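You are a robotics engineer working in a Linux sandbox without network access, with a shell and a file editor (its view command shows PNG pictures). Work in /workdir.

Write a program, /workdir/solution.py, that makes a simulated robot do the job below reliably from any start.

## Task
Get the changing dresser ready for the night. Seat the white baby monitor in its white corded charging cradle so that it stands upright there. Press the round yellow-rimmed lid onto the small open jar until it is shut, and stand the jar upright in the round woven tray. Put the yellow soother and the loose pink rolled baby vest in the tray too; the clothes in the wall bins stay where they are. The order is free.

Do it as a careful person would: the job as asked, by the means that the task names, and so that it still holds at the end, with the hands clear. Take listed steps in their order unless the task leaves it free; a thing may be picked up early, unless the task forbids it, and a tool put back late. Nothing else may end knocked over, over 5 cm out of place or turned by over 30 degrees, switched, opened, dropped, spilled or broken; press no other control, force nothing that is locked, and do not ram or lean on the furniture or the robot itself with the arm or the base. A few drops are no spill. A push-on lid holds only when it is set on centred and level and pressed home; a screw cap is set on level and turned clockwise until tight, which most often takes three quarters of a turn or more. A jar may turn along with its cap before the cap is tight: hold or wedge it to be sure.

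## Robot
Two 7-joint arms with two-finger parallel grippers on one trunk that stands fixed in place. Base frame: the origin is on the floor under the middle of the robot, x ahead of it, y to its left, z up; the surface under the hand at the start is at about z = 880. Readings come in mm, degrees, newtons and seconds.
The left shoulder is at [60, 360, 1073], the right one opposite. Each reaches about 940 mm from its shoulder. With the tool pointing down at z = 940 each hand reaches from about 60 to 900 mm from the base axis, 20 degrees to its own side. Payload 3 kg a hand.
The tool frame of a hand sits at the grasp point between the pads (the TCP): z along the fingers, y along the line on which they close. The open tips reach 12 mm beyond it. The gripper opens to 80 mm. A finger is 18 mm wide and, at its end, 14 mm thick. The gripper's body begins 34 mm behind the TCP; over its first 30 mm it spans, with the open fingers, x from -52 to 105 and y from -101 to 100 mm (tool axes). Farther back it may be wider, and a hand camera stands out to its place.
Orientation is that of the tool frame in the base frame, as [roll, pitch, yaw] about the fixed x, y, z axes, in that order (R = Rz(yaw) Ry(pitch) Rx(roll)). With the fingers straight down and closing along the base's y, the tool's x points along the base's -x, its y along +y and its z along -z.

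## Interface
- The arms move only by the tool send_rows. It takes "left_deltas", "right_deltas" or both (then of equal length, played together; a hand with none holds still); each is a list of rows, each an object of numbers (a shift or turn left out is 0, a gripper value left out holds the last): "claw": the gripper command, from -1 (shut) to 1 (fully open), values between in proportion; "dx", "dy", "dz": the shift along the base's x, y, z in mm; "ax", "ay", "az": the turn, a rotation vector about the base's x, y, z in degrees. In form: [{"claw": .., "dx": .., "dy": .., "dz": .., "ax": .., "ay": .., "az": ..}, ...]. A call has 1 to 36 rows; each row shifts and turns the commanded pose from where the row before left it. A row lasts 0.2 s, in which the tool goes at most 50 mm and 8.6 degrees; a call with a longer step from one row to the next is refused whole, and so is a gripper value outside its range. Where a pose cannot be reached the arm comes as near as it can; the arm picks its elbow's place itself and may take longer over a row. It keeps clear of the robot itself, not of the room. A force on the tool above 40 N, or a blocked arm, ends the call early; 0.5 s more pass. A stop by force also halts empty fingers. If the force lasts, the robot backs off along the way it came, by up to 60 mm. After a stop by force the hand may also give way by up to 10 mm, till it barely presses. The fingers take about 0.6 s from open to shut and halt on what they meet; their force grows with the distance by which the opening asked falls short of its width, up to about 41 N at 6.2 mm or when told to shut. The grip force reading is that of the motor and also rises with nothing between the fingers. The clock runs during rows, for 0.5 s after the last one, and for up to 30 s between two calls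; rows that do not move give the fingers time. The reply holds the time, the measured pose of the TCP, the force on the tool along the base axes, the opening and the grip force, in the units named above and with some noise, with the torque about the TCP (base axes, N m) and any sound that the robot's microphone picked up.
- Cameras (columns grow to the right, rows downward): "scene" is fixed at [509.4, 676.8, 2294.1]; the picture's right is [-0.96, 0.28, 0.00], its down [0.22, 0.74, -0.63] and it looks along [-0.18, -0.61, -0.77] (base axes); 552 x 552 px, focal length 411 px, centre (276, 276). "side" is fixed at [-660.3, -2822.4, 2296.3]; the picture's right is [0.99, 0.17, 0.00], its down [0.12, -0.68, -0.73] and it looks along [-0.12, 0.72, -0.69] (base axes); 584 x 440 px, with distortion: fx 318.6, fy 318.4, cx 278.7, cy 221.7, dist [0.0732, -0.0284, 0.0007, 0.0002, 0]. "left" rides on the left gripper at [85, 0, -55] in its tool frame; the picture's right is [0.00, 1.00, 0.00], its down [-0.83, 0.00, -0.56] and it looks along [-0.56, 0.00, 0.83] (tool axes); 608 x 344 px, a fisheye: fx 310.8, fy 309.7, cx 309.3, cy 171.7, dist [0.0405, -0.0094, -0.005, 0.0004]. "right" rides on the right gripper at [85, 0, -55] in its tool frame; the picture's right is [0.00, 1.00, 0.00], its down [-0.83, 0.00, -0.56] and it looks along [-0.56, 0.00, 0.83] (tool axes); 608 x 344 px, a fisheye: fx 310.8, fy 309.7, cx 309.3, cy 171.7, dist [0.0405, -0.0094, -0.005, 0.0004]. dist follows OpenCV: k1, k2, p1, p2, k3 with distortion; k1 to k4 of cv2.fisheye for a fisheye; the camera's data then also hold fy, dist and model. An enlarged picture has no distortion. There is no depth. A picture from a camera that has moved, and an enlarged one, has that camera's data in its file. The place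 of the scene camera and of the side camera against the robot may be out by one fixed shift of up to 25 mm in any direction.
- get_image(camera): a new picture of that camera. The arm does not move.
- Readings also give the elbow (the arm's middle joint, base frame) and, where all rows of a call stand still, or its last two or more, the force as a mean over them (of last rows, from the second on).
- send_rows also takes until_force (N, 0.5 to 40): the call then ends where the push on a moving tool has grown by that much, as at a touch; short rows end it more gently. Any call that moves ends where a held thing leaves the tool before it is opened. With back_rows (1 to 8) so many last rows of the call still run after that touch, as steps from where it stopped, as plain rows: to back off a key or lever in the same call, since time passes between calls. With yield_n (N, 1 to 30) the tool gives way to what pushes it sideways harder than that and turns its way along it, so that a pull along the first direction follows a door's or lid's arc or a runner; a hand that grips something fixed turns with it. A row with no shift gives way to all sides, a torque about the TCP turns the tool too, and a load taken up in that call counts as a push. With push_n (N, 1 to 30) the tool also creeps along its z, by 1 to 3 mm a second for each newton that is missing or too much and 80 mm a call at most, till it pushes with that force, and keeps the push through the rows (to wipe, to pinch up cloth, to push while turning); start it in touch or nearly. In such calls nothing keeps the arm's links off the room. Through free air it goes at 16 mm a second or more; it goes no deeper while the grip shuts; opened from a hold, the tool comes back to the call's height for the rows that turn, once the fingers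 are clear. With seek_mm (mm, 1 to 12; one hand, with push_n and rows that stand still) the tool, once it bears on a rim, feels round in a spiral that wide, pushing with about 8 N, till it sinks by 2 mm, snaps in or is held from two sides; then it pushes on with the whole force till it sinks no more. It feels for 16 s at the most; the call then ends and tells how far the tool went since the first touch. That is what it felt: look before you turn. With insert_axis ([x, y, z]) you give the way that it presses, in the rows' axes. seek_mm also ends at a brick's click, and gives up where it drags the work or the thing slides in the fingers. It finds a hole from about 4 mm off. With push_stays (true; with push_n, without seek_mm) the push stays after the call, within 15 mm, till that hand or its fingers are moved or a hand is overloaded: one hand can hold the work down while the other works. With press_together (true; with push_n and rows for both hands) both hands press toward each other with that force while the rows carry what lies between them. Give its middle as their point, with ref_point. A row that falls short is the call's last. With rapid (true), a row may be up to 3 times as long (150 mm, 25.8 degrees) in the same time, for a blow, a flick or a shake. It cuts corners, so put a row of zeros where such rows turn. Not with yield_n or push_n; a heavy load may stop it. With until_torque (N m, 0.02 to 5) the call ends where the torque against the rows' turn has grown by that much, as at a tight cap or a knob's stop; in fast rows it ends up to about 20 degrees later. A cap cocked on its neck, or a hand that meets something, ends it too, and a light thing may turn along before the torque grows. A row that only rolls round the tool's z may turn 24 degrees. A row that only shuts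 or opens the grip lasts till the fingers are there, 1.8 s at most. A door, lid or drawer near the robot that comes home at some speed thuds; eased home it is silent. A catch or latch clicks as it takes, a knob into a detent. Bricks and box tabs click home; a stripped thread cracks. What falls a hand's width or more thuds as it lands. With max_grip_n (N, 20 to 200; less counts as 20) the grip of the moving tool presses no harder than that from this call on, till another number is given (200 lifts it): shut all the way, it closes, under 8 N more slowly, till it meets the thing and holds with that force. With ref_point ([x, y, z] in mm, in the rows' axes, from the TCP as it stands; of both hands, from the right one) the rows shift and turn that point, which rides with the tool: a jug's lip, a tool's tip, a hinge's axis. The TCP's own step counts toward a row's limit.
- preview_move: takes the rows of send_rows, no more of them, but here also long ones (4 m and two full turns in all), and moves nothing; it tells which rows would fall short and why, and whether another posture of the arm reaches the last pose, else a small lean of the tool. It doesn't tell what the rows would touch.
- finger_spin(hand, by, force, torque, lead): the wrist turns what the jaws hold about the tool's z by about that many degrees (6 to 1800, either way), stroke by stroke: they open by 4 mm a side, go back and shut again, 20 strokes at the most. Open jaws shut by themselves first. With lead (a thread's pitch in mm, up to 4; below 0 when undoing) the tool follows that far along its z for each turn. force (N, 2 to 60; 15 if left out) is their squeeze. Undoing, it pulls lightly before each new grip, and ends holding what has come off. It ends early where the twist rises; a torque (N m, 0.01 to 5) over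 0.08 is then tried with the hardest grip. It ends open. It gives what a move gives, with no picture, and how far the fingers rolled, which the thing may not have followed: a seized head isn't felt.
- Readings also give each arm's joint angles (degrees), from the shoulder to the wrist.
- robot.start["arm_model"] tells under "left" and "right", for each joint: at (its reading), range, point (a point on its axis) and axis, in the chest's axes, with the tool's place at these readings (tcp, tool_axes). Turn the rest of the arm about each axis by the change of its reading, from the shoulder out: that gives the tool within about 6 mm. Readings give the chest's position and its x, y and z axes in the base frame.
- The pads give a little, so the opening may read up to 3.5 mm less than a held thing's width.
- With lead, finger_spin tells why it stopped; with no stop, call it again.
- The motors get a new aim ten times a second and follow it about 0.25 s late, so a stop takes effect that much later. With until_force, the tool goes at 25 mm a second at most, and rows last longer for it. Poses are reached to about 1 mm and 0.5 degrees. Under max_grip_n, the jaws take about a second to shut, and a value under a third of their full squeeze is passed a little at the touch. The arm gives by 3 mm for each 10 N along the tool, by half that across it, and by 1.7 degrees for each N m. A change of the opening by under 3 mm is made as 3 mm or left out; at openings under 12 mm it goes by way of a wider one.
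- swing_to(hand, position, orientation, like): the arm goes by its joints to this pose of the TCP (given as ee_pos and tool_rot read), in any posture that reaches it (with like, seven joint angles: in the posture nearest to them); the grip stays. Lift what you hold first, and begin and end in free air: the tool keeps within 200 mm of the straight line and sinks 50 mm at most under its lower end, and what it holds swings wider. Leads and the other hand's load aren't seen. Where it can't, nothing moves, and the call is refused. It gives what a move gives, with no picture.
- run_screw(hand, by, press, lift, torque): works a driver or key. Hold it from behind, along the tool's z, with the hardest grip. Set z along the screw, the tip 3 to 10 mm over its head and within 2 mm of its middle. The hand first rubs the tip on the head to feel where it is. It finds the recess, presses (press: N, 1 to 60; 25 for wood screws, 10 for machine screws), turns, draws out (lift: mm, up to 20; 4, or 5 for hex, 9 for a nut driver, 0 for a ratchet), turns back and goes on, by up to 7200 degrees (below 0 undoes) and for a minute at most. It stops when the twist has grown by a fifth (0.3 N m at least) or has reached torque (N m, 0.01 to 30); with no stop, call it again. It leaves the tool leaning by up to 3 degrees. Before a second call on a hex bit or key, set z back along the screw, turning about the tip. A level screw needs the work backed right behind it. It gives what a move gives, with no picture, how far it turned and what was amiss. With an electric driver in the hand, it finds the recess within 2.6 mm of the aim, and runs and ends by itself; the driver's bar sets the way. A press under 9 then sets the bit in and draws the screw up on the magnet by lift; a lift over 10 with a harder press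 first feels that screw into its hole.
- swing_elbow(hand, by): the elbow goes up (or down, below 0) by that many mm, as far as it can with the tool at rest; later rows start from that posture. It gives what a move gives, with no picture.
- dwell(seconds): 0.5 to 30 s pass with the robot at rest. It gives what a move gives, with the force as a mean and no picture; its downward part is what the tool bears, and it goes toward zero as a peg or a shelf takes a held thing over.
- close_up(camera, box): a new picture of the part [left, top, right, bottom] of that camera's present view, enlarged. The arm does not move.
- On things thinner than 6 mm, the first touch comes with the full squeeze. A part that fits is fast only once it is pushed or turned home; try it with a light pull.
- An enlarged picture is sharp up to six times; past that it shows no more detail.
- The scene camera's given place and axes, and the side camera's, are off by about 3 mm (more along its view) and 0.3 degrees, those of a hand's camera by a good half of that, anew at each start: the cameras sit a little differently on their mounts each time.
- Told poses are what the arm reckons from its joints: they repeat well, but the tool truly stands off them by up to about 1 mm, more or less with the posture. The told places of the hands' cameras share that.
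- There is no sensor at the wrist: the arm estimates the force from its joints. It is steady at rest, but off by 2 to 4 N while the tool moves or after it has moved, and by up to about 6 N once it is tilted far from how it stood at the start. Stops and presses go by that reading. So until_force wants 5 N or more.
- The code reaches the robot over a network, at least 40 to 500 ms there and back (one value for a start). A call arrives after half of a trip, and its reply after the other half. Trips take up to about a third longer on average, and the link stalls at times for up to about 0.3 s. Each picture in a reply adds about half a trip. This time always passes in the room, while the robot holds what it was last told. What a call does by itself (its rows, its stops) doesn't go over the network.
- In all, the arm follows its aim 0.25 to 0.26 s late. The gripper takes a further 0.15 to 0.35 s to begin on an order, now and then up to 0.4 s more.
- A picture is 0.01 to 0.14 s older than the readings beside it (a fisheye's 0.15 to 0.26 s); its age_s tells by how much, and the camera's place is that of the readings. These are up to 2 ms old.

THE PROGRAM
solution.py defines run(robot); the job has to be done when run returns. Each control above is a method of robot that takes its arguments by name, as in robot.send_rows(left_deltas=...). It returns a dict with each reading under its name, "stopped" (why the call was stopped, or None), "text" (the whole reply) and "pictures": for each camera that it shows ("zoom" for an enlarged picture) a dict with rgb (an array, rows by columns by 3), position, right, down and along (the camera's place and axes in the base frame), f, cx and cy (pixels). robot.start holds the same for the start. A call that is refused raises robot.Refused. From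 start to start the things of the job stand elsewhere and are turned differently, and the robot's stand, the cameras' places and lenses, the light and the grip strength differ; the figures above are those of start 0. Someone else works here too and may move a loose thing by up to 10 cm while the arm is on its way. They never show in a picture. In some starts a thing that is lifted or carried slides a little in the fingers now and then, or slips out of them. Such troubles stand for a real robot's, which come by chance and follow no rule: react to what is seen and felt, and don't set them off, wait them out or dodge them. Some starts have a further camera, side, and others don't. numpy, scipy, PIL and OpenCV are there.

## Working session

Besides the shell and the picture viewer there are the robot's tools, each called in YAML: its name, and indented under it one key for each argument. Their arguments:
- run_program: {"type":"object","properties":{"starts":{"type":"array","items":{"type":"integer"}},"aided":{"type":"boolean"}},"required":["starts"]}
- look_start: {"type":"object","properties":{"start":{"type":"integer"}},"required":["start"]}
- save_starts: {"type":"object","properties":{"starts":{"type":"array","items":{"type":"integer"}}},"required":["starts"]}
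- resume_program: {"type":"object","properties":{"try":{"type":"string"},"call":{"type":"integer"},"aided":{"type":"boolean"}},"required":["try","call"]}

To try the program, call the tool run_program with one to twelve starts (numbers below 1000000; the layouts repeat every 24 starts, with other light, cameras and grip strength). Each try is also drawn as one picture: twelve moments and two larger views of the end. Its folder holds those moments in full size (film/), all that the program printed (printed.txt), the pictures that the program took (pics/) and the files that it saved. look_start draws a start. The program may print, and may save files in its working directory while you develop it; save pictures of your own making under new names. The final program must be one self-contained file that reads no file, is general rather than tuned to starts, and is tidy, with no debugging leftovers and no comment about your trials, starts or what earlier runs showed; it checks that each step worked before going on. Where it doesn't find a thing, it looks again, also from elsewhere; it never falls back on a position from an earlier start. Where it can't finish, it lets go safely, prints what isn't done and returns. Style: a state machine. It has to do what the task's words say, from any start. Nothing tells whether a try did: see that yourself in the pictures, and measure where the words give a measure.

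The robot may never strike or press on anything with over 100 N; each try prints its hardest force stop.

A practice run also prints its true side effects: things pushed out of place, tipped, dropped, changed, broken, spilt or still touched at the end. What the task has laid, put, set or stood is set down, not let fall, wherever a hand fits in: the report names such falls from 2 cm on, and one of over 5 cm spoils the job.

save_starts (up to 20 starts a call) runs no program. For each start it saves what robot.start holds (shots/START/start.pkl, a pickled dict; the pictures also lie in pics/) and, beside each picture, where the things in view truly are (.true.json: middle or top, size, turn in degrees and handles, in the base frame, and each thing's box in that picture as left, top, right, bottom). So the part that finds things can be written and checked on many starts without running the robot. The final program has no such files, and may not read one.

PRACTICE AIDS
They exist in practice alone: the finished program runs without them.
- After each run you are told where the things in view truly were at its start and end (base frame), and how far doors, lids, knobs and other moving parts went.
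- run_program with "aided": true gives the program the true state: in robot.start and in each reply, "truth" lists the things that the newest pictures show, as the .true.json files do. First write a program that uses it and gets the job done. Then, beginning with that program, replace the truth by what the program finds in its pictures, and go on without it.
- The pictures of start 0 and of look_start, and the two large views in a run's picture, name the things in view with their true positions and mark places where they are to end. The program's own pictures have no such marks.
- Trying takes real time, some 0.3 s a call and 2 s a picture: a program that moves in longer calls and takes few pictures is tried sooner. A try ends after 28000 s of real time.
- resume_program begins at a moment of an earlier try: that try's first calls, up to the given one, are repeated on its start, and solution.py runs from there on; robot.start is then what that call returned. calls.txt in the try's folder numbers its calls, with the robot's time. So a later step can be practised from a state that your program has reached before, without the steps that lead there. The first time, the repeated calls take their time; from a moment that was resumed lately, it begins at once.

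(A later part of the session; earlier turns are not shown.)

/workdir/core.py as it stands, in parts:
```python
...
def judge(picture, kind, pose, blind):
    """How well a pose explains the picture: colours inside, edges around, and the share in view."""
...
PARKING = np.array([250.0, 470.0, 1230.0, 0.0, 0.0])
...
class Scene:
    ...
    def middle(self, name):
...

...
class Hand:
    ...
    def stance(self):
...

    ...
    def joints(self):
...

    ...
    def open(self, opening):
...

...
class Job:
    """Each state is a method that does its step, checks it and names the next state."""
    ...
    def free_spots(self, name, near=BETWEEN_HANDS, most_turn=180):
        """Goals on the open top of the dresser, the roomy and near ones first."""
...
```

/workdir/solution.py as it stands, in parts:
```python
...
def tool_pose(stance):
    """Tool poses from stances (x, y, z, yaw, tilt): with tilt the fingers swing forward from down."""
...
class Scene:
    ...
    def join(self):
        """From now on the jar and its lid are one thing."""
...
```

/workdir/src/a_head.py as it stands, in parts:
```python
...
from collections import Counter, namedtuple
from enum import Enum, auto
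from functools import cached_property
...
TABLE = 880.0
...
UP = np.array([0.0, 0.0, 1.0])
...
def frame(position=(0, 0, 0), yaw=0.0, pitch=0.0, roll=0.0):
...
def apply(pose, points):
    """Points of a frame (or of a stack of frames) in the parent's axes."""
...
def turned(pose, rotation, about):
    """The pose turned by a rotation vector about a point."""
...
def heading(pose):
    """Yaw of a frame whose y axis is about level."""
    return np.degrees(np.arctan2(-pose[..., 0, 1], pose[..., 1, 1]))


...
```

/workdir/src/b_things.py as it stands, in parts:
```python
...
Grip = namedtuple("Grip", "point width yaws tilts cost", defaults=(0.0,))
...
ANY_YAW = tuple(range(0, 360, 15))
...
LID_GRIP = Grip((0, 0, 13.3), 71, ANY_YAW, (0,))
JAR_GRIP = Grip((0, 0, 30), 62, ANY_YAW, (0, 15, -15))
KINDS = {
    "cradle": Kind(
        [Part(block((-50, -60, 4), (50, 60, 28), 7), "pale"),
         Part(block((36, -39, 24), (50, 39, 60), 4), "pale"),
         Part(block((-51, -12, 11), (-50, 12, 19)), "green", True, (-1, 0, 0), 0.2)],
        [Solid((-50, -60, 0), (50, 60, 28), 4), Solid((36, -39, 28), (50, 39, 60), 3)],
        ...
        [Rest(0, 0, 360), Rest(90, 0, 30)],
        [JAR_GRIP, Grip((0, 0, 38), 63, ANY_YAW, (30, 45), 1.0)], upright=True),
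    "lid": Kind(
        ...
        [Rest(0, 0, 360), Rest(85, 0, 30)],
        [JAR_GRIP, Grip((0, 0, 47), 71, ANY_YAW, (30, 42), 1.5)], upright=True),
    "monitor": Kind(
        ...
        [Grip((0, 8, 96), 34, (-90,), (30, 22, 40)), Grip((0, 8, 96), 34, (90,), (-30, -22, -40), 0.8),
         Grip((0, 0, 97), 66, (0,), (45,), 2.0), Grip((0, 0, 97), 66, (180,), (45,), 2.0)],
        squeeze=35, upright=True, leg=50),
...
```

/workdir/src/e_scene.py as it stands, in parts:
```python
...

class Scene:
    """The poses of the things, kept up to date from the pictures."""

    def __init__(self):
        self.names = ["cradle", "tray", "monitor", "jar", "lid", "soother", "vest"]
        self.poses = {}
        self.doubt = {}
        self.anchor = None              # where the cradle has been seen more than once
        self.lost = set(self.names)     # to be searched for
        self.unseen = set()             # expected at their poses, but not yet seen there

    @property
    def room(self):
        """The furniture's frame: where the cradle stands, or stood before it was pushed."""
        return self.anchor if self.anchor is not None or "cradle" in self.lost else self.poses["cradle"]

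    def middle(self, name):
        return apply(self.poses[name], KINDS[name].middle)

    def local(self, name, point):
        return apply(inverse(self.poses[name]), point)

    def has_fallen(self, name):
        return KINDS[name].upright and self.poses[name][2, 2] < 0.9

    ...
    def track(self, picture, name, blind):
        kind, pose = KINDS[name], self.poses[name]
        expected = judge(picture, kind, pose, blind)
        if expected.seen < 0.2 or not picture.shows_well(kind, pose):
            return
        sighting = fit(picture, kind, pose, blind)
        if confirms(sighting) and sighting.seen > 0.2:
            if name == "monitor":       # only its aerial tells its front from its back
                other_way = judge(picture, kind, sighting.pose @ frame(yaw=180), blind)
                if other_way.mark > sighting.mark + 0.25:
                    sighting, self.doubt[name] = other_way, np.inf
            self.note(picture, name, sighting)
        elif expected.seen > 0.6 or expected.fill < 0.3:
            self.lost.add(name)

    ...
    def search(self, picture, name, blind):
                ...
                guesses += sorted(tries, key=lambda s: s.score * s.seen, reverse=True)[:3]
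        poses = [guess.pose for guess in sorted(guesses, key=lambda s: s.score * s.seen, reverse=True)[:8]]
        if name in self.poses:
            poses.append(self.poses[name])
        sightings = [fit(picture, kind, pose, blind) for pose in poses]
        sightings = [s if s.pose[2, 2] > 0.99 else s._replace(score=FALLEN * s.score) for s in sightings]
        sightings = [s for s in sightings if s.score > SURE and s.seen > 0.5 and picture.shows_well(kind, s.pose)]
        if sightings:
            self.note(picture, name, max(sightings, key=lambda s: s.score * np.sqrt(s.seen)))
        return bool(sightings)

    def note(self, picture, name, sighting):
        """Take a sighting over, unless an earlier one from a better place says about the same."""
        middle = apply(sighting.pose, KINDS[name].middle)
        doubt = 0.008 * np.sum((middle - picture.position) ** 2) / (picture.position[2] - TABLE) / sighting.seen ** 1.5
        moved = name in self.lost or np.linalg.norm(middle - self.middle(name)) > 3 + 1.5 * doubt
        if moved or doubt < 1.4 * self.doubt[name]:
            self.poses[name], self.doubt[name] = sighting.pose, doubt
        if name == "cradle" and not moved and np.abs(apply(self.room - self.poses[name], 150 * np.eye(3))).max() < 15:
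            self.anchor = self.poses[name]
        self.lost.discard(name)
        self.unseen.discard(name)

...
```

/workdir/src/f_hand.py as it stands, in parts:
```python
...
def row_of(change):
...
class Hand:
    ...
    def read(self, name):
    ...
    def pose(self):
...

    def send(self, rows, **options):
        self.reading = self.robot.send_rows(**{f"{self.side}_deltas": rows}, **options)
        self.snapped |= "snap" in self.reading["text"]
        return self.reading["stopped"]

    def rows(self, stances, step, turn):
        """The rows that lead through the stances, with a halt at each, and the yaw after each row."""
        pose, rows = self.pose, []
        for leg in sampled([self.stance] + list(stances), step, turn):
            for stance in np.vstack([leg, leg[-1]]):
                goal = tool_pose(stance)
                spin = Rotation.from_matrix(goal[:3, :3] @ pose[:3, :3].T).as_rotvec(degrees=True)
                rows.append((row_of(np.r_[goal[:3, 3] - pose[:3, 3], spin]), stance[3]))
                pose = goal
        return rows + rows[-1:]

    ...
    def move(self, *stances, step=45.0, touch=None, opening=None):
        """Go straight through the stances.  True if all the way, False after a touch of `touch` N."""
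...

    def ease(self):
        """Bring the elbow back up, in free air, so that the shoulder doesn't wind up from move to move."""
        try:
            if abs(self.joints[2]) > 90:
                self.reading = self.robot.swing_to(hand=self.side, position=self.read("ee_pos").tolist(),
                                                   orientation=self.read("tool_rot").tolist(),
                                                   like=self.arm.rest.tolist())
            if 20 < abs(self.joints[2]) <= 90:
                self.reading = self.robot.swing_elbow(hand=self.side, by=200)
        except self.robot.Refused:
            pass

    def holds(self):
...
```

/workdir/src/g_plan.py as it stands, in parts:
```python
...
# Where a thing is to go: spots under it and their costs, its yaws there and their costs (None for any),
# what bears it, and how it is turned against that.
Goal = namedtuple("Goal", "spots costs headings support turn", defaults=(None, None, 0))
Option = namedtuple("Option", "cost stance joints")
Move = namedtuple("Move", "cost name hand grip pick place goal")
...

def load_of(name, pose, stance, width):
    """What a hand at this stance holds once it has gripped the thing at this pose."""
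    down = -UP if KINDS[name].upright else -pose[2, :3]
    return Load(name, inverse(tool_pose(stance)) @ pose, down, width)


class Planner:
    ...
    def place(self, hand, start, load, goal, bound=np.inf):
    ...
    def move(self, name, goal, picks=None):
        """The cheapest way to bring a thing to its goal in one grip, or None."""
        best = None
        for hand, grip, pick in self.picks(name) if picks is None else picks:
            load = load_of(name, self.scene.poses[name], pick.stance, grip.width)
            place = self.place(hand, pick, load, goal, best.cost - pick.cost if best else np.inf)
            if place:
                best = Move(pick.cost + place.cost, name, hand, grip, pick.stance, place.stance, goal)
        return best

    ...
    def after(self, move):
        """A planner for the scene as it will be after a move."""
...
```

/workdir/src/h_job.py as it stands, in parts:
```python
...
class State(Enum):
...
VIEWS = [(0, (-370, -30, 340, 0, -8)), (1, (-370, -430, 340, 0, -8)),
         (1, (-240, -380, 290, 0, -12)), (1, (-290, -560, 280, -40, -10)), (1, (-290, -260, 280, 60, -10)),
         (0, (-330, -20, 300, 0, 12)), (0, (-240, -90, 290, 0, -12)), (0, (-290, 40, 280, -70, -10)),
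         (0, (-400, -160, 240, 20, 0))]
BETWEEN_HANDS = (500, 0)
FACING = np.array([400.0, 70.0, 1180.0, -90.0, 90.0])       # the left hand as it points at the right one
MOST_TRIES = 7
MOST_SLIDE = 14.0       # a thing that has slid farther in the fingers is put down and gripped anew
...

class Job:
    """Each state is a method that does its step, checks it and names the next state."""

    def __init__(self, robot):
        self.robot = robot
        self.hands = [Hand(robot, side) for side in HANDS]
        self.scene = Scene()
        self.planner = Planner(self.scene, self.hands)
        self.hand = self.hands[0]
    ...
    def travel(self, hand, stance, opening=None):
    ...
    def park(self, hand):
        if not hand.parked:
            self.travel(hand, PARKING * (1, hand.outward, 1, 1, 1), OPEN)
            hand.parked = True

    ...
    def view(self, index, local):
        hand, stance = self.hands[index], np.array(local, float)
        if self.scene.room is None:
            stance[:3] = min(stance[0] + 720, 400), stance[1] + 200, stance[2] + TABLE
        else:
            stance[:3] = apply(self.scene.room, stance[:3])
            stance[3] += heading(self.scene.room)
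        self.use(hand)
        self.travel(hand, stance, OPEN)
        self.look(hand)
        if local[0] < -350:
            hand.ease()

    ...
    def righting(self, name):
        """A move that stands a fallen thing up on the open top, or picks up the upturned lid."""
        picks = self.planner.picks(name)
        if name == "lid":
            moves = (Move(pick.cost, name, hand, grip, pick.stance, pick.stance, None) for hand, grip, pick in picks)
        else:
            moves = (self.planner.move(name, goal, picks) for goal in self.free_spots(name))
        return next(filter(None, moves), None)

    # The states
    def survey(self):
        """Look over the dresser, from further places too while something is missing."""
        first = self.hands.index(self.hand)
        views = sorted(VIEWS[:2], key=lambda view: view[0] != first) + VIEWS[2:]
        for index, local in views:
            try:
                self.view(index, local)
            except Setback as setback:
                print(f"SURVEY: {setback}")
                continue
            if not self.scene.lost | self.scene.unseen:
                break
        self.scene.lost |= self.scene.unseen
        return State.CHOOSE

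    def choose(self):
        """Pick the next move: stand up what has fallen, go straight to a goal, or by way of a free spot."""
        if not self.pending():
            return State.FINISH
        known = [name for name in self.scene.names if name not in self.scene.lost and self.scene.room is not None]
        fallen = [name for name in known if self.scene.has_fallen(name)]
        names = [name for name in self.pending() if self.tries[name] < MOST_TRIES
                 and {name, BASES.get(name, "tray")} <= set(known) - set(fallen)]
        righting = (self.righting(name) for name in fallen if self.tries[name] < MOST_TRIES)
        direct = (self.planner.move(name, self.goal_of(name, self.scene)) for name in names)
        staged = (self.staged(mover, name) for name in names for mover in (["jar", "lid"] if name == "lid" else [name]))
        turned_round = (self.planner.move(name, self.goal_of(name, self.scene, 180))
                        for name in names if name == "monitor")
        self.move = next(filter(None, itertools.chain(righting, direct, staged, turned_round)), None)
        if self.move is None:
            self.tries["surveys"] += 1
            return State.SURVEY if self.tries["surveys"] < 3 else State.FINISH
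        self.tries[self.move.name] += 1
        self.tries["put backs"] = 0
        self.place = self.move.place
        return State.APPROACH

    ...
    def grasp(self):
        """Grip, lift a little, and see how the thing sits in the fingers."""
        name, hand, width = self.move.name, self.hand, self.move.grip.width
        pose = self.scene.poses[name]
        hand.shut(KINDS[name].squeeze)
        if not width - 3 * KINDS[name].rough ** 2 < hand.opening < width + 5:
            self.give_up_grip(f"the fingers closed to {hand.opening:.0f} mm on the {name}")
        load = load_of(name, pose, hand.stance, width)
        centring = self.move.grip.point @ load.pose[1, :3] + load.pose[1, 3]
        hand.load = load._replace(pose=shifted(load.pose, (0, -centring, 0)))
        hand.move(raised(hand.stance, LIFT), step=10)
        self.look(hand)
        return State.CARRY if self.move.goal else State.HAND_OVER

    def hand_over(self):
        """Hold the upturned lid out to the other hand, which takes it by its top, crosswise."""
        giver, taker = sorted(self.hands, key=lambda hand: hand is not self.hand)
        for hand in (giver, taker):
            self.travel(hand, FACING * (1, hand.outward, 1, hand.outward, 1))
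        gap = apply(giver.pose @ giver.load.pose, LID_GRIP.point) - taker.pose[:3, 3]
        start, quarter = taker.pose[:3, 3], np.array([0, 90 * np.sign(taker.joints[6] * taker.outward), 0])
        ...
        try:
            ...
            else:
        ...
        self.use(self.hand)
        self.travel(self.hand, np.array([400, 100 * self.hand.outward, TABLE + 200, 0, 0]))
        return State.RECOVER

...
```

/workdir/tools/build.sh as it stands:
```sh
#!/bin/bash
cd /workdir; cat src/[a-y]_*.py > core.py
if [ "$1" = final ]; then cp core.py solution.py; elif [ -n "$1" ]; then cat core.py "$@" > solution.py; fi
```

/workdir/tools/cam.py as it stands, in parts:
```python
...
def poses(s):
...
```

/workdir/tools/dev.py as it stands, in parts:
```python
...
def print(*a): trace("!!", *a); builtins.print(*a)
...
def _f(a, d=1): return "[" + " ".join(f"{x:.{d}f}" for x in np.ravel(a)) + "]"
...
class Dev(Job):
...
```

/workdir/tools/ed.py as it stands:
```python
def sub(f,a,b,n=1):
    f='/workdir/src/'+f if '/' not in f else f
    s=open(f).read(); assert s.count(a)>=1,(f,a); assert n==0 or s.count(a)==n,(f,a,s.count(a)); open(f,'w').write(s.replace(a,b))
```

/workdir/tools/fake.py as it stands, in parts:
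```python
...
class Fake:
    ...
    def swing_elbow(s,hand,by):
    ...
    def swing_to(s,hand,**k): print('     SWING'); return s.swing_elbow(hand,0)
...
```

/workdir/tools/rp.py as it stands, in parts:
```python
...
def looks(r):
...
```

```bash
cd /workdir; for s in 60 61 62; do echo == $s; grep -n "dropped" runs/012_start$s/trace.txt | head -1; sed -n '/dropped monitor/,$p' runs/012_start$s/trace.txt | cut -c1-260 | head -45; done; echo == 66; sed -n '/dropped shut/,$p' runs/012_start66/trace.txt | cut -c1-230 | head -20
```

```text
== 60
30:!! dropped monitor
!! dropped monitor
SURVEY
  #27 t62 send_rows l n13 uf- [344.4 133.8 1219.9 1.3 -8.1] w79.4 g0.0 F[1 0 1] J[34 -31 1 126 5 92 36] 
  #28 look l | cradle s0.90v1.0 | tray s0.76v0.8 e[-3.0 -0.9] | monito s0.94v1.0 @[509 4 913]y21 tilt90 e[7.9 -26.9]T90 | jar s0.93v1.0 e[-2.4 -1.1] | lid s0.89v1.0 e[-1.8 -0.9] | soothe s0.85v1.0 e[-1.5 -1.4] | vest s0.90v1.0 e[-2.9 0.4]
CHOOSE
  MOVE monitor right cost 3.6 w34 [524 -33 921 -69 -60] -> [509 25 976 -29 30] STAGE cpu0.2
APPROACH
  #30 t67 send_rows l n10 uf- [250.3 470.4 1230.5 0.0 -0.0] w79.4 g0.0 F[-0 0 0] J[22 -71 -23 140 -23 108 7] 
  #32 t72 send_rows r n15 uf- [546.6 -89.1 956.2 -68.8 -60.0] w68.0 g0.0 F[-2 2 1] J[3 19 11 120 61 71 45] 
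  #33 look r | cradle s0.96v0.8 e[-0.7 4.5] | monito s0.33v1.0 tilt90 e[10.0 -25.6]T90 | jar s0.87v0.6 e[-2.4 -1.1] | lid s0.91v1.0 e[-1.8 -0.9] | soothe s0.93v1.0 e[-2.2 -0.2]
  #34 t75 send_rows r n10 uf8 [536.9 -60.5 939.7 -68.3 -60.0] w68.0 g0.0 F[-3 2 1] J[5 21 13 120 63 67 44] 
  #35 look r | cradle s0.95v0.5 e[-0.7 4.5] | monito s0.34v0.9 tilt90 e[10.6 -25.7]T90 | jar s0.89v0.7 e[-2.4 -1.1] | lid s0.91v1.0 e[-1.5 1.7] | soothe s0.93v0.9 e[-1.7 -0.4]
  #36 t79 send_rows r n10 uf8 [526.4 -31.9 921.1 -68.3 -60.0] w68.0 g0.1 F[-1 2 -1] J[7 23 14 120 65 64 43] 
  #37 look r | cradle s0.93v0.3 e[-0.7 4.5] | monito s0.98v0.9 tilt90 e[10.5 -25.3]T90 | jar s0.89v0.7 e[-2.4 -1.1] | lid s0.91v1.0 e[-0.9 1.0] | soothe s0.88v0.9 e[-1.1 -0.0]
GRASP
  #38 t81 send_rows r n1 uf- [526.4 -31.9 921.1 -68.3 -60.0] w34.0 g21.5 F[-1 2 -1] J[7 23 14 120 65 64 43] 
  #39 t83 send_rows r n2 uf- [526.4 -31.9 921.1 -68.3 -60.0] w34.0 g20.8 F[-1 2 -1] J[7 23 14 120 65 64 43] 
  #40 t84 send_rows r n4 uf- [526.4 -32.0 935.7 -68.3 -59.9] w34.0 g20.8 F[-3 2 -5] J[7 21 14 121 65 64 44] 
  #41 look r | cradle s0.94v0.4 e[-0.7 4.5] | *monito s0.97v0.8 tilt90 e[10.2 -26.4 0.2]T90 in[41.0 0.1 87.5] | jar s0.89v0.9 e[-1.4 1.6] | lid s0.92v1.0 e[-1.4 1.0] | soothe s0.92v1.0 e[-1.5 -0.3]
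CARRY
  #43 t87 send_rows r n4 uf- [526.7 -31.5 964.1 -68.3 -59.8] w34.0 g21.3 F[-3 1 -3] J[6 18 14 121 64 66 47] 
  #44 look r | cradle s0.95v0.6 e[0.6 3.4] | *monito s0.97v0.8 tilt90 e[10.4 -25.9 0.0]T90 in[41.5 0.2 87.2] | jar s0.86v1.0 e[-1.6 1.7] | lid s0.91v1.0 e[-1.7 1.2] | soothe s0.92v1.0 e[-1.7 -0.0]
  #45 t91 send_rows r n11 uf- [518.1 -3.7 978.0 -48.4 -15.3] w34.0 g21.1 F[-2 -0 -1] J[23 13 12 117 16 54 73] 
  #46 look r | cradle s0.94v0.2 e[0.6 3.4] | *monito s0.97v0.8 tilt46 e[12.8 -15.4 18.7]T135 in[41.4 -0.1 88.1] | jar s0.95v0.8 e[-1.7 -0.0] | soothe s0.55v1.0 e[-1.9 -0.5] | vest s0.90v0.5 e[-2.9 0.4]
  #47 t95 send_rows r n11 uf- [508.6 25.7 992.7 -28.9 30.0] w34.0 g20.8 F[-1 2 5] J[39 10 8 120 -42 50 104] 
  #48 look r | *monito s0.97v0.7 tilt18 e[3.7 -3.1 9.3]T159 in[80.0 -0.2 80.7] | jar s0.88v0.6 e[-1.7 -0.0] | soothe s0.42v0.4 e[-1.9 -0.5]
  #49 t98 send_rows r n6 uf- [508.8 25.2 1010.3 -29.0 30.2] w34.0 g20.8 F[-1 1 0] J[39 9 8 119 -41 52 102] 
  #50 look r | *monito s0.95v0.7 tilt19 e[3.7 -2.5 10.0]T159 in[81.1 -0.1 79.4] | jar s0.91v0.7 e[-1.7 -0.0] | soothe s0.60v0.2 e[-1.9 -0.5]
  #52 t103 send_rows r n11 uf- [514.1 29.1 1008.5 -74.1 49.4] w34.0 g21.0 F[0 -1 0] J[93 42 -53 91 -11 86 119] 
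  #53 look r | *monito s0.95v0.5 e[-0.0 -1.0 10.3]T178 in[80.9 -0.1 79.6]
  #54 t105 send_rows r n21 uf7 [514.9 28.5 1003.1 -74.1 49.4] w34.0 g20.9 F[1 -1 4] J[96 45 -58 92 -7 84 116] stopped in row 5 (right hand): TOUCH
  #55 t107 send_rows r n2 uf- [514.9 28.5 1003.1 -74.1 49.4] w68.0 g0.2 F[1 -1 3] J[96 45 -58 92 -7 84 116]  heard: thud
  #56 t109 send_rows r n6 uf- [507.3 54.0 1025.8 -74.1 49.5] w68.0 g0.1 F[1 0 2] J[97 49 -60 85 -3 90 114] 
SURVEY
  #58 t114 send_rows r n21 uf- [355.0 -261.1 1221.0 1.0 -8.1] w80.0 g0.0 F[1 0 2] J[137 54 -144 129 26 106 -17] 
  #59 look r | cradle s0.94v0.6 | tray s0.82v1.0 e[-3.0 -0.9] | monito s0.89v0.9 @[540 -92 913]y-162 tilt90 e[-4.4 -0.2]T90 | jar s0.94v1.0 e[-1.7 -0.0] | lid s0.86v1.0 | soothe s0.87v1.0 e[-1.9 -0.5] | vest s0.92v1.0 e[-3.4 -0.5]
  #60 t121 swing_to r n0 uf- [355.0 -260.6 1221.0 1.3 -8.1] w80.0 g0.0 F[-0 2 1] J[16 -39 1 131 3 96 15] 
CHOOSE
  MOVE monitor left cost 3.1 w34 [528 -54 921 108 -60] -> [521 34 976 -89 30] STAGE cpu0.2
APPROACH
  #62 t124 send_rows r n8 uf- [249.6 -470.3 1230.2 -0.4 -0.0] w80.0 g0.1 F[1 1 2] J[7 -66 -17 142 -16 103 -4] 
  #64 t129 send_rows l n19 uf- [508.3 2.9 956.3 107.9 -60.0] w67.4 g0.0 F[1 1 0] J[39 8 -5 135 114 36 40] 
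  #65 look l | tray s0.60v0.2 e[-3.0 -0.9] | monito s0.78v1.0 tilt90 e[-0.4 0.2]T90 | soothe s0.89v1.0 e[-0.5 -1.5] | vest s0.86v1.0 e[-3.4 -0.5]
  #66 t133 send_rows l n10 uf8 [522.2 -24.9 939.3 108.4 -60.0] w67.4 g0.1 F[1 1 0] J[40 14 -4 130 118 35 38] 
  #67 look l | tray s0.69v0.2 e[-3.0 -0.9] | monito s0.81v0.9 tilt90 e[-0.8 0.8]T90 | soothe s0.87v0.9 e[-1.1 -1.3] | vest s0.89v0.8 e[-3.4 -0.5]
== 61
30:!! dropped monitor
!! dropped monitor
SURVEY
  #27 t54 send_rows l n9 uf- [299.1 151.1 1219.7 -1.4 -7.9] w80.0 g0.1 F[-0 -1 -0] J[38 -39 0 132 5 94 37] 
  #28 look l | cradle s0.88v1.0 | tray s0.82v0.7 e[-1.1 -1.2] | monito s0.93v1.0 @[557 45 897]y134 tilt90 e[-2.6 -2.5]T90 | jar s0.86v1.0 e[-2.0 0.8] | lid s0.83v1.0 e[-1.7 -0.6] | soothe s0.86v1.0 e[-2.4 -0.2] | vest s0.82v1.0 e[-3.2 1.3]
CHOOSE
SURVEY
  #30 t56 send_rows l n3 uf- [299.1 151.1 1220.5 -2.0 -7.9] w80.0 g0.1 F[-1 -1 -1] J[38 -39 -0 132 5 94 36] 
  #31 look l | cradle s0.90v1.0 | tray s0.80v0.7 e[-1.1 -1.2] | monito s0.94v1.0 tilt90 e[-2.2 -2.2]T90 | jar s0.83v1.0 e[-2.4 0.6] | lid s0.84v1.0 e[-1.6 -0.8] | soothe s0.87v1.0 e[-2.0 -0.1] | vest s0.83v1.0 e[-2.8 1.6]
CHOOSE
SURVEY
  #33 t58 send_rows l n3 uf- [299.1 150.9 1220.6 -1.4 -7.9] w80.0 g0.1 F[-0 -1 -0] J[38 -39 0 132 5 94 37] 
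  #34 look l | cradle s0.89v1.0 | tray s0.79v0.7 e[-1.1 -1.2] | monito s0.94v1.0 tilt90 e[-2.6 -2.0]T90 | jar s0.84v1.0 e[-1.3 0.5] | lid s0.85v1.0 e[-1.5 -0.5] | soothe s0.85v1.0 e[-1.9 -0.2] | vest s0.77v1.0 e[-2.6 0.9]
CHOOSE
FINISH
  #36 t62 send_rows l n10 uf- [250.1 470.1 1229.6 -0.2 -0.1] w80.0 g0.1 F[-1 0 0] J[27 -73 -24 140 -24 109 11] 
!! Not done: the monitor isn't seated in its cradle
camera errors ['[1.0 1.3 -1.7]', '[0.9 0.8 -3.1]']
!! tries {'surveys': 3} pics 10 cpu 4
== 62
30:!! dropped monitor
!! dropped monitor
SURVEY
  #27 t56 send_rows l n10 uf- [293.4 178.6 1219.6 5.9 -8.0] w80.0 g0.0 F[1 2 -1] J[-89 57 147 133 -20 100 74] 
  #28 look l | cradle s0.90v1.0 | tray s0.81v1.0 e[-1.3 0.2] | monito s0.93v1.0 @[503 -106 897]y123 tilt90 e[-2.0 -3.9]T90 | jar s0.94v1.0 e[1.3 -1.0] | lid s0.88v1.0 e[-0.2 -2.0] | soothe s0.86v1.0 e[-1.0 -3.6] | vest s0.84v1.0 e[-1.9 -1.1]
  #29 t60 swing_to l n0 uf- [385.5 140.0 1171.3 10.5 -56.2] w80.0 g0.0 F[0 -0 -2] J[-70 4 91 108 25 120 38] stopped (left hand): the arm was blocked (hand on something outside)
CHOOSE
SURVEY
  #31 t64 send_rows l n13 uf- [293.0 178.5 1219.8 5.6 -7.7] w80.0 g0.0 F[1 1 -0] J[-103 51 154 134 -13 97 64] 
  #32 look l | cradle s0.91v1.0 | tray s0.84v1.0 e[-1.3 0.2] | monito s0.93v1.0 tilt90 e[-1.5 -4.5]T90 | jar s0.91v1.0 e[1.3 -1.0] | lid s0.88v1.0 e[0.2 -1.5] | soothe s0.85v1.0 e[-0.7 -3.7] | vest s0.86v1.0 e[-1.5 -1.0]
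  #33 t70 swing_to l n0 uf- [292.8 178.4 1219.9 5.5 -7.9] w80.0 g0.0 F[0 -0 -0] J[34 -43 0 134 5 95 40] 
CHOOSE
SURVEY
  #35 t72 send_rows l n3 uf- [292.9 178.5 1219.8 6.0 -7.9] w80.0 g0.0 F[0 0 -0] J[34 -43 1 134 5 95 40] 
  #36 look l | cradle s0.86v1.0 | tray s0.81v1.0 e[-1.3 0.2] | monito s0.94v1.0 tilt90 e[-0.5 -3.6]T90 | jar s0.92v1.0 e[1.3 -1.0] | lid s0.90v1.0 e[1.0 -1.1] | soothe s0.84v1.0 e[0.7 -3.1] | vest s0.86v1.0 e[-0.6 -0.5]
CHOOSE
FINISH
  #38 t75 send_rows l n9 uf- [250.6 469.6 1230.2 -0.1 0.2] w80.0 g0.0 F[2 1 0] J[25 -72 -24 140 -24 109 10] 
!! Not done: the monitor isn't seated in its cradle
camera errors ['[0.2 1.3 -1.6]', '[1.8 -0.3 -2.6]']
!! tries {'surveys': 3} pics 10 cpu 4
== 66
!! dropped shut jar
SURVEY
  #56 t106 send_rows l n14 uf- [316.9 205.6 1220.2 6.2 -7.9] w80.0 g0.1 F[-0 0 -1] J[-26 -54 32 132 26 105 4] 
  #57 look l | cradle s0.89v1.0 | tray s0.74v0.7 e[-2.0 1.2] | monito s0.87v1.0 @[459 189 936]y68 e[-1.2 -0.9] | soothe s0.85v1.0 e[-1.6 -0.7] | vest s0.86v1.0 e[-0.4 0.8] | shut j s0.81v1.0 @[514 -23 904]y-0 e[-0.8 -0.7]
  #58 t108 swing_elb l n0 uf- [317.3 205.6 1220.6 6.2 -7.9] w80.0 g0.0 F[-1 1 -1] J[14 -43 9 133 10 96 27] 
CHOOSE
  MOVE shut jar right cost 1.4 w62 [514 -23 910 0 -0] -> [630 -222 916 0 0]  cpu0.6
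APPROACH
  #60 t112 send_rows l n9 uf- [249.1 469.9 1229.7 0.1 -0.1] w80.0 g0.1 F[-1 1 0] J[8 -66 -18 142 -17 103 -3] 
  #62 t116 send_rows r n15 uf- [513.9 -22.5 979.9 0.0 -0.0] w80.0 g0.0 F[1 -0 1] J[16 10 21 121 -4 50 40] 
  #63 look r | shut j s0.89v1.0 e[0.2 0.0]
  #64 t118 send_rows r n9 uf8 [515.8 -22.3 945.5 0.0 -0.0] w80.0 g0.0 F[1 1 0] J[17 13 20 122 -6 46 41] 
  #65 look r | shut j s0.94v1.0 e[0.2 0.2]
  #66 t122 send_rows r n10 uf8 [514.6 -21.4 910.2 0.0 -0.0] w80.0 g0.1 F[0 -1 2] J[18 17 19 123 -8 41 42] 
  #67 look r | shut j s0.92v0.8 e[0.2 0.2]
GRASP
  #68 t124 send_rows r n1 uf- [514.6 -21.4 910.2 0.0 -0.0] w62.0 g25.8 F[0 -1 2] J[18 17 19 123 -8 41 42] 
  #69 t125 send_rows r n2 uf- [514.6 -21.4 910.2 0.0 -0.0] w62.0 g26.0 F[0 -1 2] J[18 17 19 123 -8 41 42] 
  #70 t126 send_rows r n4 uf- [514.9 -21.4 925.6 0.0 -0.0] w62.0 g25.8 F[1 1 -2] J[17 15 20 123 -7 43 42] 
  #71 look r | *shut j s0.96v0.7 e[0.6 -0.3 -0.4] in[-0.8 0.1 32.2]
```

```bash
cd /workdir/tools; cat > dbg.py <<'E'
from rp import *
from fake import Fake, J
def job_at(run,n,start):
    e={e['n']:e for e in looks(run)}[n]
    r=Fake(start); j=Job(r); j.scene.__dict__.update(copy.deepcopy(e['after']))
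    for h in j.hands:
        if h.side==e['side']: h.reading=dict(h.reading,**e['reading']); r.st.update(e['reading'])
    return j,e
if __name__=='__main__':
    for run,n,s in(('12.61',28,61),('12.62',28,62)):
        j,e=job_at(run,n,s)
        print(j.scene.poses['monitor'].round(2), {k:j.scene.middle(k).round() for k in j.scene.poses})
        picks=j.planner.picks('monitor')
        for h,g,p in picks: print(h.side,g.width,g.yaws,round(p.cost,1),p.stance.round(),p.joints.round())
        print(len(j.free_spots('monitor')))
E
OMP_NUM_THREADS=1 timeout 200 python3 dbg.py; grep -l swing_to ../runs/0{08,09,10}*/trace.txt; grep -h "swing_to" ../runs/0{08,09,10}*/trace.txt | cut -c1-200
```

```text
[[-0.0000e+00 -7.2000e-01  7.0000e-01  5.1778e+02]
 [ 0.0000e+00 -7.0000e-01 -7.2000e-01  8.5270e+01]
 [ 1.0000e+00  0.0000e+00  0.0000e+00  8.9700e+02]
 [ 0.0000e+00  0.0000e+00  0.0000e+00  1.0000e+00]] {'cradle': array([670., 170., 896.]), 'tray': array([ 604., -253.,  904.]), 'monitor': array([557.,  45., 897.]), 'lid': array([325., 119., 885.]), 'soother': array([361., -26., 882.]), 'jar': array([320., 221., 904.]), 'vest': array([ 280., -287.,  902.])}
25
[[-0.0000e+00 -8.4000e-01  5.4000e-01  4.7237e+02]
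 [ 0.0000e+00 -5.4000e-01 -8.4000e-01 -5.9310e+01]
 [ 1.0000e+00  0.0000e+00  0.0000e+00  8.9700e+02]
 [ 0.0000e+00  0.0000e+00  0.0000e+00  1.0000e+00]] {'cradle': array([658., 245., 896.]), 'monitor': array([ 503., -106.,  897.]), 'jar': array([453., 306., 904.]), 'soother': array([525.,  49., 882.]), 'tray': array([ 587., -323.,  904.]), 'lid': array([322., 146., 885.]), 'vest': array([ 319., -200.,  902.])}
28
../runs/010_start48/trace.txt
../runs/010_start49/trace.txt
  #198 t275 swing_to l n0 uf- [475.5 188.3 1216.5 -3.6 -7.9] w79.9 g0.0 F[0 1 2] J[19 -15 2 112 2 90 18] 
  #186 t254 swing_to l n0 uf- [319.6 194.3 1215.2 -1.0 -8.2] w80.1 g0.0 F[-1 -1 0] J[28 -40 1 133 5 94 28] 
```

```bash
cd /workdir; cp -r src /tmp/src_bak_013; cat > /tmp/e1.py <<'E'
import sys; sys.path.insert(0,'/workdir/tools')
from ed import sub
# heading for things lying on their side
sub('a_head.py','''    """Yaw of a frame whose y axis is about level."""
    return np.degrees(np.arctan2(-pose[..., 0, 1], pose[..., 1, 1]))''','''    """Yaw of a frame, by its y axis or, where that is steep, by its x axis."""
    if abs(pose[2, 1]) > 0.8:
        return np.degrees(np.arctan2(pose[1, 0], pose[0, 0]))
    return np.degrees(np.arctan2(-pose[0, 1], pose[1, 1]))''')
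# grips from above on lying things
sub('b_things.py','''JAR_GRIP = Grip((0, 0, 30), 62, ANY_YAW, (0, 15, -15))''','''JAR_GRIP = Grip((0, 0, 30), 62, ANY_YAW, (0, 15, -15))
LYING_JAR_GRIP = Grip((0, 0, 24), 62, ANY_YAW, (90, -90))''')
sub('b_things.py','''[JAR_GRIP, Grip((0, 0, 38), 63, ANY_YAW, (30, 45), 1.0)]''','''[JAR_GRIP, Grip((0, 0, 38), 63, ANY_YAW, (30, 45, -45), 1.0), LYING_JAR_GRIP]''')
sub('b_things.py','''[JAR_GRIP, Grip((0, 0, 47), 71, ANY_YAW, (30, 42), 1.5)]''','''[JAR_GRIP, Grip((0, 0, 47), 71, ANY_YAW, (30, 42, -42), 1.5), LYING_JAR_GRIP]''')
sub('b_things.py','''         Grip((0, 0, 97), 66, (0,), (45,), 2.0), Grip((0, 0, 97), 66, (180,), (45,), 2.0)],''','''         Grip((0, 0, 97), 66, (0,), (45,), 2.0), Grip((0, 0, 97), 66, (180,), (45,), 2.0),
         Grip((0, 8, 96), 34, (90,), (50, -50), 3.0), Grip((0, 8, 96), 34, (-90,), (50, -50), 3.0),
         Grip((0, 0, 56), 66, (0, 180), (90, -90)), Grip((0, 0, 56), 34, (90, -90), (90, -90))],''')
# which way round the monitor is
sub('e_scene.py','''class Scene:''','''def right_way_round(picture, sighting, blind):
    """Only its aerial tells the monitor's front from its back, and its head from its foot."""
    kind = KINDS["monitor"]
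    poses = [turned(sighting.pose, 180 * axis, apply(sighting.pose, kind.middle)) for axis in sighting.pose[:3, :3].T]
    other = max((judge(picture, kind, pose, blind) for pose in poses if pose[2, 2] > -0.5), key=lambda s: s.mark)
    return other if other.mark > sighting.mark + 0.25 else sighting


class Scene:''')
sub('e_scene.py','''            if name == "monitor":       # only its aerial tells its front from its back
                other_way = judge(picture, kind, sighting.pose @ frame(yaw=180), blind)
                if other_way.mark > sighting.mark + 0.25:
                    sighting, self.doubt[name] = other_way, np.inf
            self.note(picture, name, sighting)''','''            self.note(picture, name, sighting, blind)''')
sub('e_scene.py','''            self.note(picture, name, max(sightings, key=lambda s: s.score * np.sqrt(s.seen)))''','''            self.note(picture, name, max(sightings, key=lambda s: s.score * np.sqrt(s.seen)), blind)''')
sub('e_scene.py','''    def note(self, picture, name, sighting):
        """Take a sighting over, unless an earlier one from a better place says about the same."""
''','''    def note(self, picture, name, sighting, blind):
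        """Take a sighting over, unless an earlier one from a better place says about the same."""
        if name == "monitor" and (righted := right_way_round(picture, sighting, blind)) is not sighting:
            sighting, self.doubt[name] = righted, np.inf
''')
# rows: split what is too long
sub('f_hand.py','''                rows.append((row_of(np.r_[goal[:3, 3] - pose[:3, 3], spin]), stance[3]))
''','''                count = int(np.linalg.norm(spin) / (turn + 1)) + 1
                rows += [(row_of(np.r_[goal[:3, 3] - pose[:3, 3], spin] / count), stance[3])] * count
''')
sub('f_hand.py','''    def ease(self):
        """Bring the elbow back up, in free air, so that the shoulder doesn't wind up from move to move."""
        try:
            if abs(self.joints[2]) > 90:
                self.reading = self.robot.swing_to(hand=self.side, position=self.read("ee_pos").tolist(),
                                                   orientation=self.read("tool_rot").tolist(),
                                                   like=self.arm.rest.tolist())
            if 20 < abs(self.joints[2]) <= 90:
                self.reading = self.robot.swing_elbow(hand=self.side, by=200)
        except self.robot.Refused:
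            pass
''','''    def ease(self):
        """Bring the elbow back up, in free air, so that the shoulder doesn't wind up from move to move."""
        with suppress(self.robot.Refused):
            if self.wound_up:
                self.reading = self.robot.swing_to(hand=self.side, position=self.read("ee_pos").tolist(),
                                                   orientation=self.read("tool_rot").tolist(),
                                                   like=self.arm.rest.tolist())
            if abs(self.joints[2]) > 20 and not self.wound_up:
                self.reading = self.robot.swing_elbow(hand=self.side, by=200)
''')
sub('f_hand.py','''    @property
    def opening(self):''','''    @property
    def wound_up(self):
        return abs(self.joints[2]) > 90

    @property
    def opening(self):''')
sub('f_hand.py','''    def send(self, rows''','''    def own(self, stance):
        """A stance of the left hand, mirrored for the right one."""
        return stance * np.array([1, self.outward, 1, self.outward, 1])

    def send(self, rows''')
sub('a_head.py','''from enum import''','''from contextlib import suppress
from enum import''')
sub('h_job.py','''PARKING * (1, hand.outward, 1, 1, 1)''','''hand.own(PARKING)''')
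sub('h_job.py','''FACING * (1, hand.outward, 1, hand.outward, 1)''','''hand.own(FACING)''')
sub('h_job.py','''np.array([400, 100 * self.hand.outward, TABLE + 200, 0, 0])''','''self.hand.own(IN_FRONT)''')
sub('h_job.py','''FACING = np.array([400.0, 70.0, 1180.0, -90.0, 90.0])       # the left hand as it points at the right one
''','''# Stances of the left hand: in free air with the upper arm about upright, and pointing at the right hand.
IN_FRONT = (330, -50, 1200, -20, 0)
FACING = (400, 70, 1180, -90, 90)
''')
sub('h_job.py','''        if local[0] < -350:
            hand.ease()''','''        if (index, local) in VIEWS[:2]:
            if hand.wound_up:
                self.travel(hand, hand.own(IN_FRONT))
            hand.ease()''')
# a move that leaves a thing lying
sub('g_plan.py','''# what bears it, and how it is turned against that.
Goal = namedtuple("Goal", "spots costs headings support turn", defaults=(None, None, 0))''','''# what bears it, how it is turned against that, and whether a fallen thing is to go on lying.
Goal = namedtuple("Goal", "spots costs headings support turn lying", defaults=(None, None, 0, False))''')
sub('g_plan.py','''def load_of(name, pose, stance, width):''','''def load_of(name, pose, stance, width, lying=False):''')
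sub('g_plan.py','''    down = -UP if KINDS[name].upright else -pose[2, :3]''','''    down = -UP if KINDS[name].upright and not lying else -pose[2, :3]''')
sub('g_plan.py','''pick.stance, grip.width)
            place''','''pick.stance, grip.width, goal.lying)
            place''')
sub('h_job.py','''        load = load_of(name, pose, hand.stance, width)''','''        load = load_of(name, pose, hand.stance, width, self.move.goal.lying)''')
sub('h_job.py','''        return State.CARRY if self.move.goal else State.HAND_OVER''','''        return State.HAND_OVER if name == "lid" and self.scene.has_fallen(name) else State.CARRY''')
sub('h_job.py','''        """A move that stands a fallen thing up on the open top, or picks up the upturned lid."""
        picks = self.planner.picks(name)
        if name == "lid":
            moves = (Move(pick.cost, name, hand, grip, pick.stance, pick.stance, None) for hand, grip, pick in picks)
        else:
            moves = (self.planner.move(name, goal, picks) for goal in self.free_spots(name))
        return next(filter(None, moves), None)
''','''        """A move that stands a fallen thing up on the open top, or lays it there so that the next one can."""
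        picks, goals = self.planner.picks(name), self.free_spots(name)
        if name == "lid":
            return first(self.planner.move(name, goal._replace(lying=True), picks) for goal in goals)
        layings = (self.planner.move(name, goal._replace(headings={yaw: 0}, lying=True), picks)
                   for goal in goals[:8] for yaw in range(0, 360, 45))
        return (first(self.planner.move(name, goal, picks) for goal in goals)
                or first(move for move in layings if move and self.planner.after(move).move(
                    name, move.goal._replace(headings=None, lying=False))))
''')
sub('h_job.py','''next(filter(None, itertools.chain(righting, direct, staged, turned_round)), None)''','''first(itertools.chain(righting, direct, staged, turned_round))''')
sub('h_job.py','''class Job:''','''def first(moves):
    return next(filter(None, moves), None)


class Job:''')
sub('h_job.py','''        first = self.hands.index(self.hand)
        views = sorted(VIEWS[:2], key=lambda view: view[0] != first) + VIEWS[2:]''','''        views = sorted(VIEWS[:2], key=lambda view: self.hands[view[0]] is not self.hand) + VIEWS[2:]''')
E
python3 /tmp/e1.py; grep -n "heading(" src/*.py | grep -v def; tools/build.sh; cd tools; cat > d2.py <<'E'
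from dbg import *
import time
for run,n,s in(('12.61',28,61),('12.62',28,62)):
    j,e=job_at(run,n,s); t=time.time()
    m=j.righting('monitor'); print(m and (m.hand.side,m.grip.width,m.pick.round(),m.place.round(),m.goal.lying),time.time()-t)
    if m:
        j.scene.poses=j.planner.after(m).scene.poses
        m=j.righting('monitor'); print(m and (m.hand.side,m.grip.width,m.pick.round(),m.place.round(),m.goal.lying),time.time()-t)
E
OMP_NUM_THREADS=1 timeout 300 python3 d2.py; python3 --version
```

```text
src/a_head.py:111:    return np.r_[pose[:3, 3], near_yaw + wrapped(heading(pose) - near_yaw), tilt]
src/f_hand.py:97:            self.yaw = min(yaws, key=lambda yaw: abs(wrapped(yaw - heading(self.pose))))
src/g_plan.py:121:            own = heading(tool_pose(self.stances_at(load, [(0, 0, 0)], [0])[0, 0]) @ load.pose)
src/h_job.py:114:            stance[3] += heading(self.scene.room)
src/h_job.py:167:            return Goal([apply(cradle, SEAT)], [0], {heading(cradle) + turn: 0}, "cradle", turn)
src/h_job.py:180:        turns = {heading(self.scene.room) + turn: abs(turn) / 60 for turn in range(-most_turn, most_turn + 1, 15)}
('left', 66, array([557.,  45., 897., -46.,   0.]), array([ 516.,   29.,  897., -180.,    0.]), True) 0.30011439323425293
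('left', 66, array([ 475.,   29.,  897., -180.,  -45.]), array([516.,  29., 977., -92.,  45.]), False) 0.5076138973236084
('right', 66, array([ 503., -106.,  897.,  123.,   -0.]), array([490., -84., 897.,   0.,  -0.]), True) 0.2914273738861084
('right', 66, array([449., -84., 897., 180., -45.]), array([490., -84., 977., 126.,  45.]), False) 0.4560816287994385
Python 3.13.15
```

```bash
cd /workdir; cat > /tmp/e2.py <<'E'
import sys; sys.path.insert(0,'/workdir/tools')
from ed import sub
sub('b_things.py','''         Grip((0, 8, 96), 34, (90,), (50, -50), 3.0), Grip((0, 8, 96), 34, (-90,), (50, -50), 3.0),
''','''         Grip((0, -15, 85), 34, (-90,), (-55,), 3.0),
''')
E
python3 /tmp/e2.py
cat > tools/drop.py <<'E'

# ---- practice only: lay one thing down wrongly on purpose, then stop once it is done
import os
START = int(os.getcwd().split("start")[-1]) if "start" in os.getcwd() else int(os.environ.get("START", 0))
X, Y, Z = np.eye(3)
CASES = [("monitor", X), ("monitor", -X), ("monitor", Y), ("monitor", -Y), ("lid", Z), ("lid", Z),
         ("shut jar", None), ("shut jar", None), ("soother", X), ("soother", -X), ("jar", None), ("jar", None)]
WHAT, DOWN = CASES[START % 12]
_load_of, _choose, _release, _grasp, _pending = load_of, Dev.choose, Dev.release, Dev.grasp, Job.pending
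ON = [False]
def load_of(name, pose, stance, width, lying=False):
    load = _load_of(name, pose, stance, width, lying)
    if not ON[0]: return load
    if DOWN is not None: return load._replace(down=DOWN)
    ahead = tool_pose(stance)[:3, 2] * (1, 1, 0)
    return load._replace(down=pose[:3, :3].T @ ahead / (np.linalg.norm(ahead) + 1e-9))
def choose(self):
    sc = self.scene
    if not self.tries["dropped"] and WHAT in sc.names and WHAT not in sc.lost:
        picks = self.planner.picks(WHAT)
        if WHAT == "lid":
            self.move = first(self.planner.move(WHAT, g, picks) for g in self.free_spots(WHAT))
        else:
            ON[0] = True
            if WHAT == "soother":
                KINDS["soother"].grips.append(Grip((0, 0, 23), 16, (0, 180), (45, -45))); picks = self.planner.picks(WHAT); KINDS["soother"].grips.pop()
            picks = [p for p in picks if abs(p[2].stance[4]) > 31 and (DOWN is None or abs(tool_pose(p[2].stance)[:3, 1] @ sc.poses[WHAT][:3, :3] @ DOWN) < 0.1)]
            self.move = first(self.planner.move(WHAT, g._replace(headings=None), picks) for g in self.free_spots(WHAT))
        if self.move:
            self.tries["dropped"] = 1; self.place = self.move.place; print("SABOTAGE", WHAT, _f(self.move.pick, 0), _f(self.move.place, 0)); return State.APPROACH
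        ON[0] = False
    return _choose(self)
def grasp(self):
    r = _grasp(self)
    return State.HAND_OVER if WHAT == "lid" and self.tries["dropped"] == 1 else r
def release(self):
    r = _release(self)
    if self.tries["dropped"] == 1:
        self.tries["dropped"] = 2; ON[0] = False; self.scene.lost.add(WHAT); print("dropped", WHAT)
    return r
_let_go = Job.let_go
def let_go(self, hand):
    _let_go(self, hand)
    if self.tries["dropped"] == 1: self.tries["dropped"] = 2; ON[0] = False; print("dropped by let_go", WHAT)
def pending(self):
    keep = {"shut jar": ("lid", "shut jar"), "jar": ("lid",)}.get(WHAT, (WHAT,))
    names = _pending(self)
    return names if not self.tries["dropped"] or set(names) & set(keep) else []
Dev.choose, Dev.grasp, Dev.release, Dev.pending, Dev.let_go = choose, grasp, release, pending, let_go
E
tools/build.sh tools/dev.py tools/drop.py; mkdir -p /tmp/w; cd /tmp/w; cat > /workdir/tools/d3.py <<'E'
import sys,os; sys.path[:0]=['/workdir','/workdir/tools']
import solution as S, fake
s=int(os.environ['START']); r=fake.Fake(s); j=S.Dev(r); j.scene.poses=dict(r.world); j.scene.lost=set(); j.scene.doubt={k:1 for k in r.world}
if S.WHAT=='shut jar': j.scene.join()
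print(s,S.WHAT); j.choose()
E
for s in 72 73 74 75 76 77 78 79 80 81 82 83; do START=$s OMP_NUM_THREADS=1 timeout 100 python3 /workdir/tools/d3.py 2>&1 | tail -3; done
```

```text
72 monitor
73 monitor
SABOTAGE monitor [627 -64 977 7 45] [498 -106 897 -153 -45]
74 monitor
SABOTAGE monitor [443 173 965 -137 -55] [456 -77 928 -17 35]
75 monitor
SABOTAGE monitor [490 255 976 -148 40] [439 23 921 -148 -50]
76 lid
SABOTAGE lid [335 113 893 -60 -0] [480 125 893 -60 0]
77 lid
SABOTAGE lid [410 134 893 -15 -0] [495 41 893 -15 0]
78 shut jar
SABOTAGE shut jar [381 182 927 93 42] [433 60 915 93 -48]
79 shut jar
SABOTAGE shut jar [302 233 927 112 42] [413 65 915 92 -48]
80 soother
81 soother
82 jar
SABOTAGE jar [479 247 918 -142 45] [359 -7 912 -162 -45]
83 jar
```

```bash
cd /workdir; python3 - <<'E'
s=open('tools/drop.py').read()
s=s.replace('("soother", X), ("soother", -X)','("soother", np.array([.985,0,-.174])), ("soother", np.array([-.985,0,-.174]))').replace("(0, 180), (45, -45))","(0, 180), (32,))")
open('tools/drop.py','w').write(s)
E
tools/build.sh tools/dev.py tools/drop.py; cd /tmp/w; for s in 80 81 84 92 93 95; do START=$s OMP_NUM_THREADS=1 timeout 100 python3 /workdir/tools/d3.py 2>&1 | tail -3; done
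```

```text
80 soother
SABOTAGE soother [363 -165 903 -117 32] [485 -16 901 -77 -48]
81 soother
84 monitor
SABOTAGE monitor [566 27 977 15 45] [522 -17 897 -85 -45]
92 soother
SABOTAGE soother [499 46 903 -72 32] [451 54 901 -152 -48]
93 soother
95 jar
SABOTAGE jar [489 384 918 -110 45] [532 82 912 90 -45]
```

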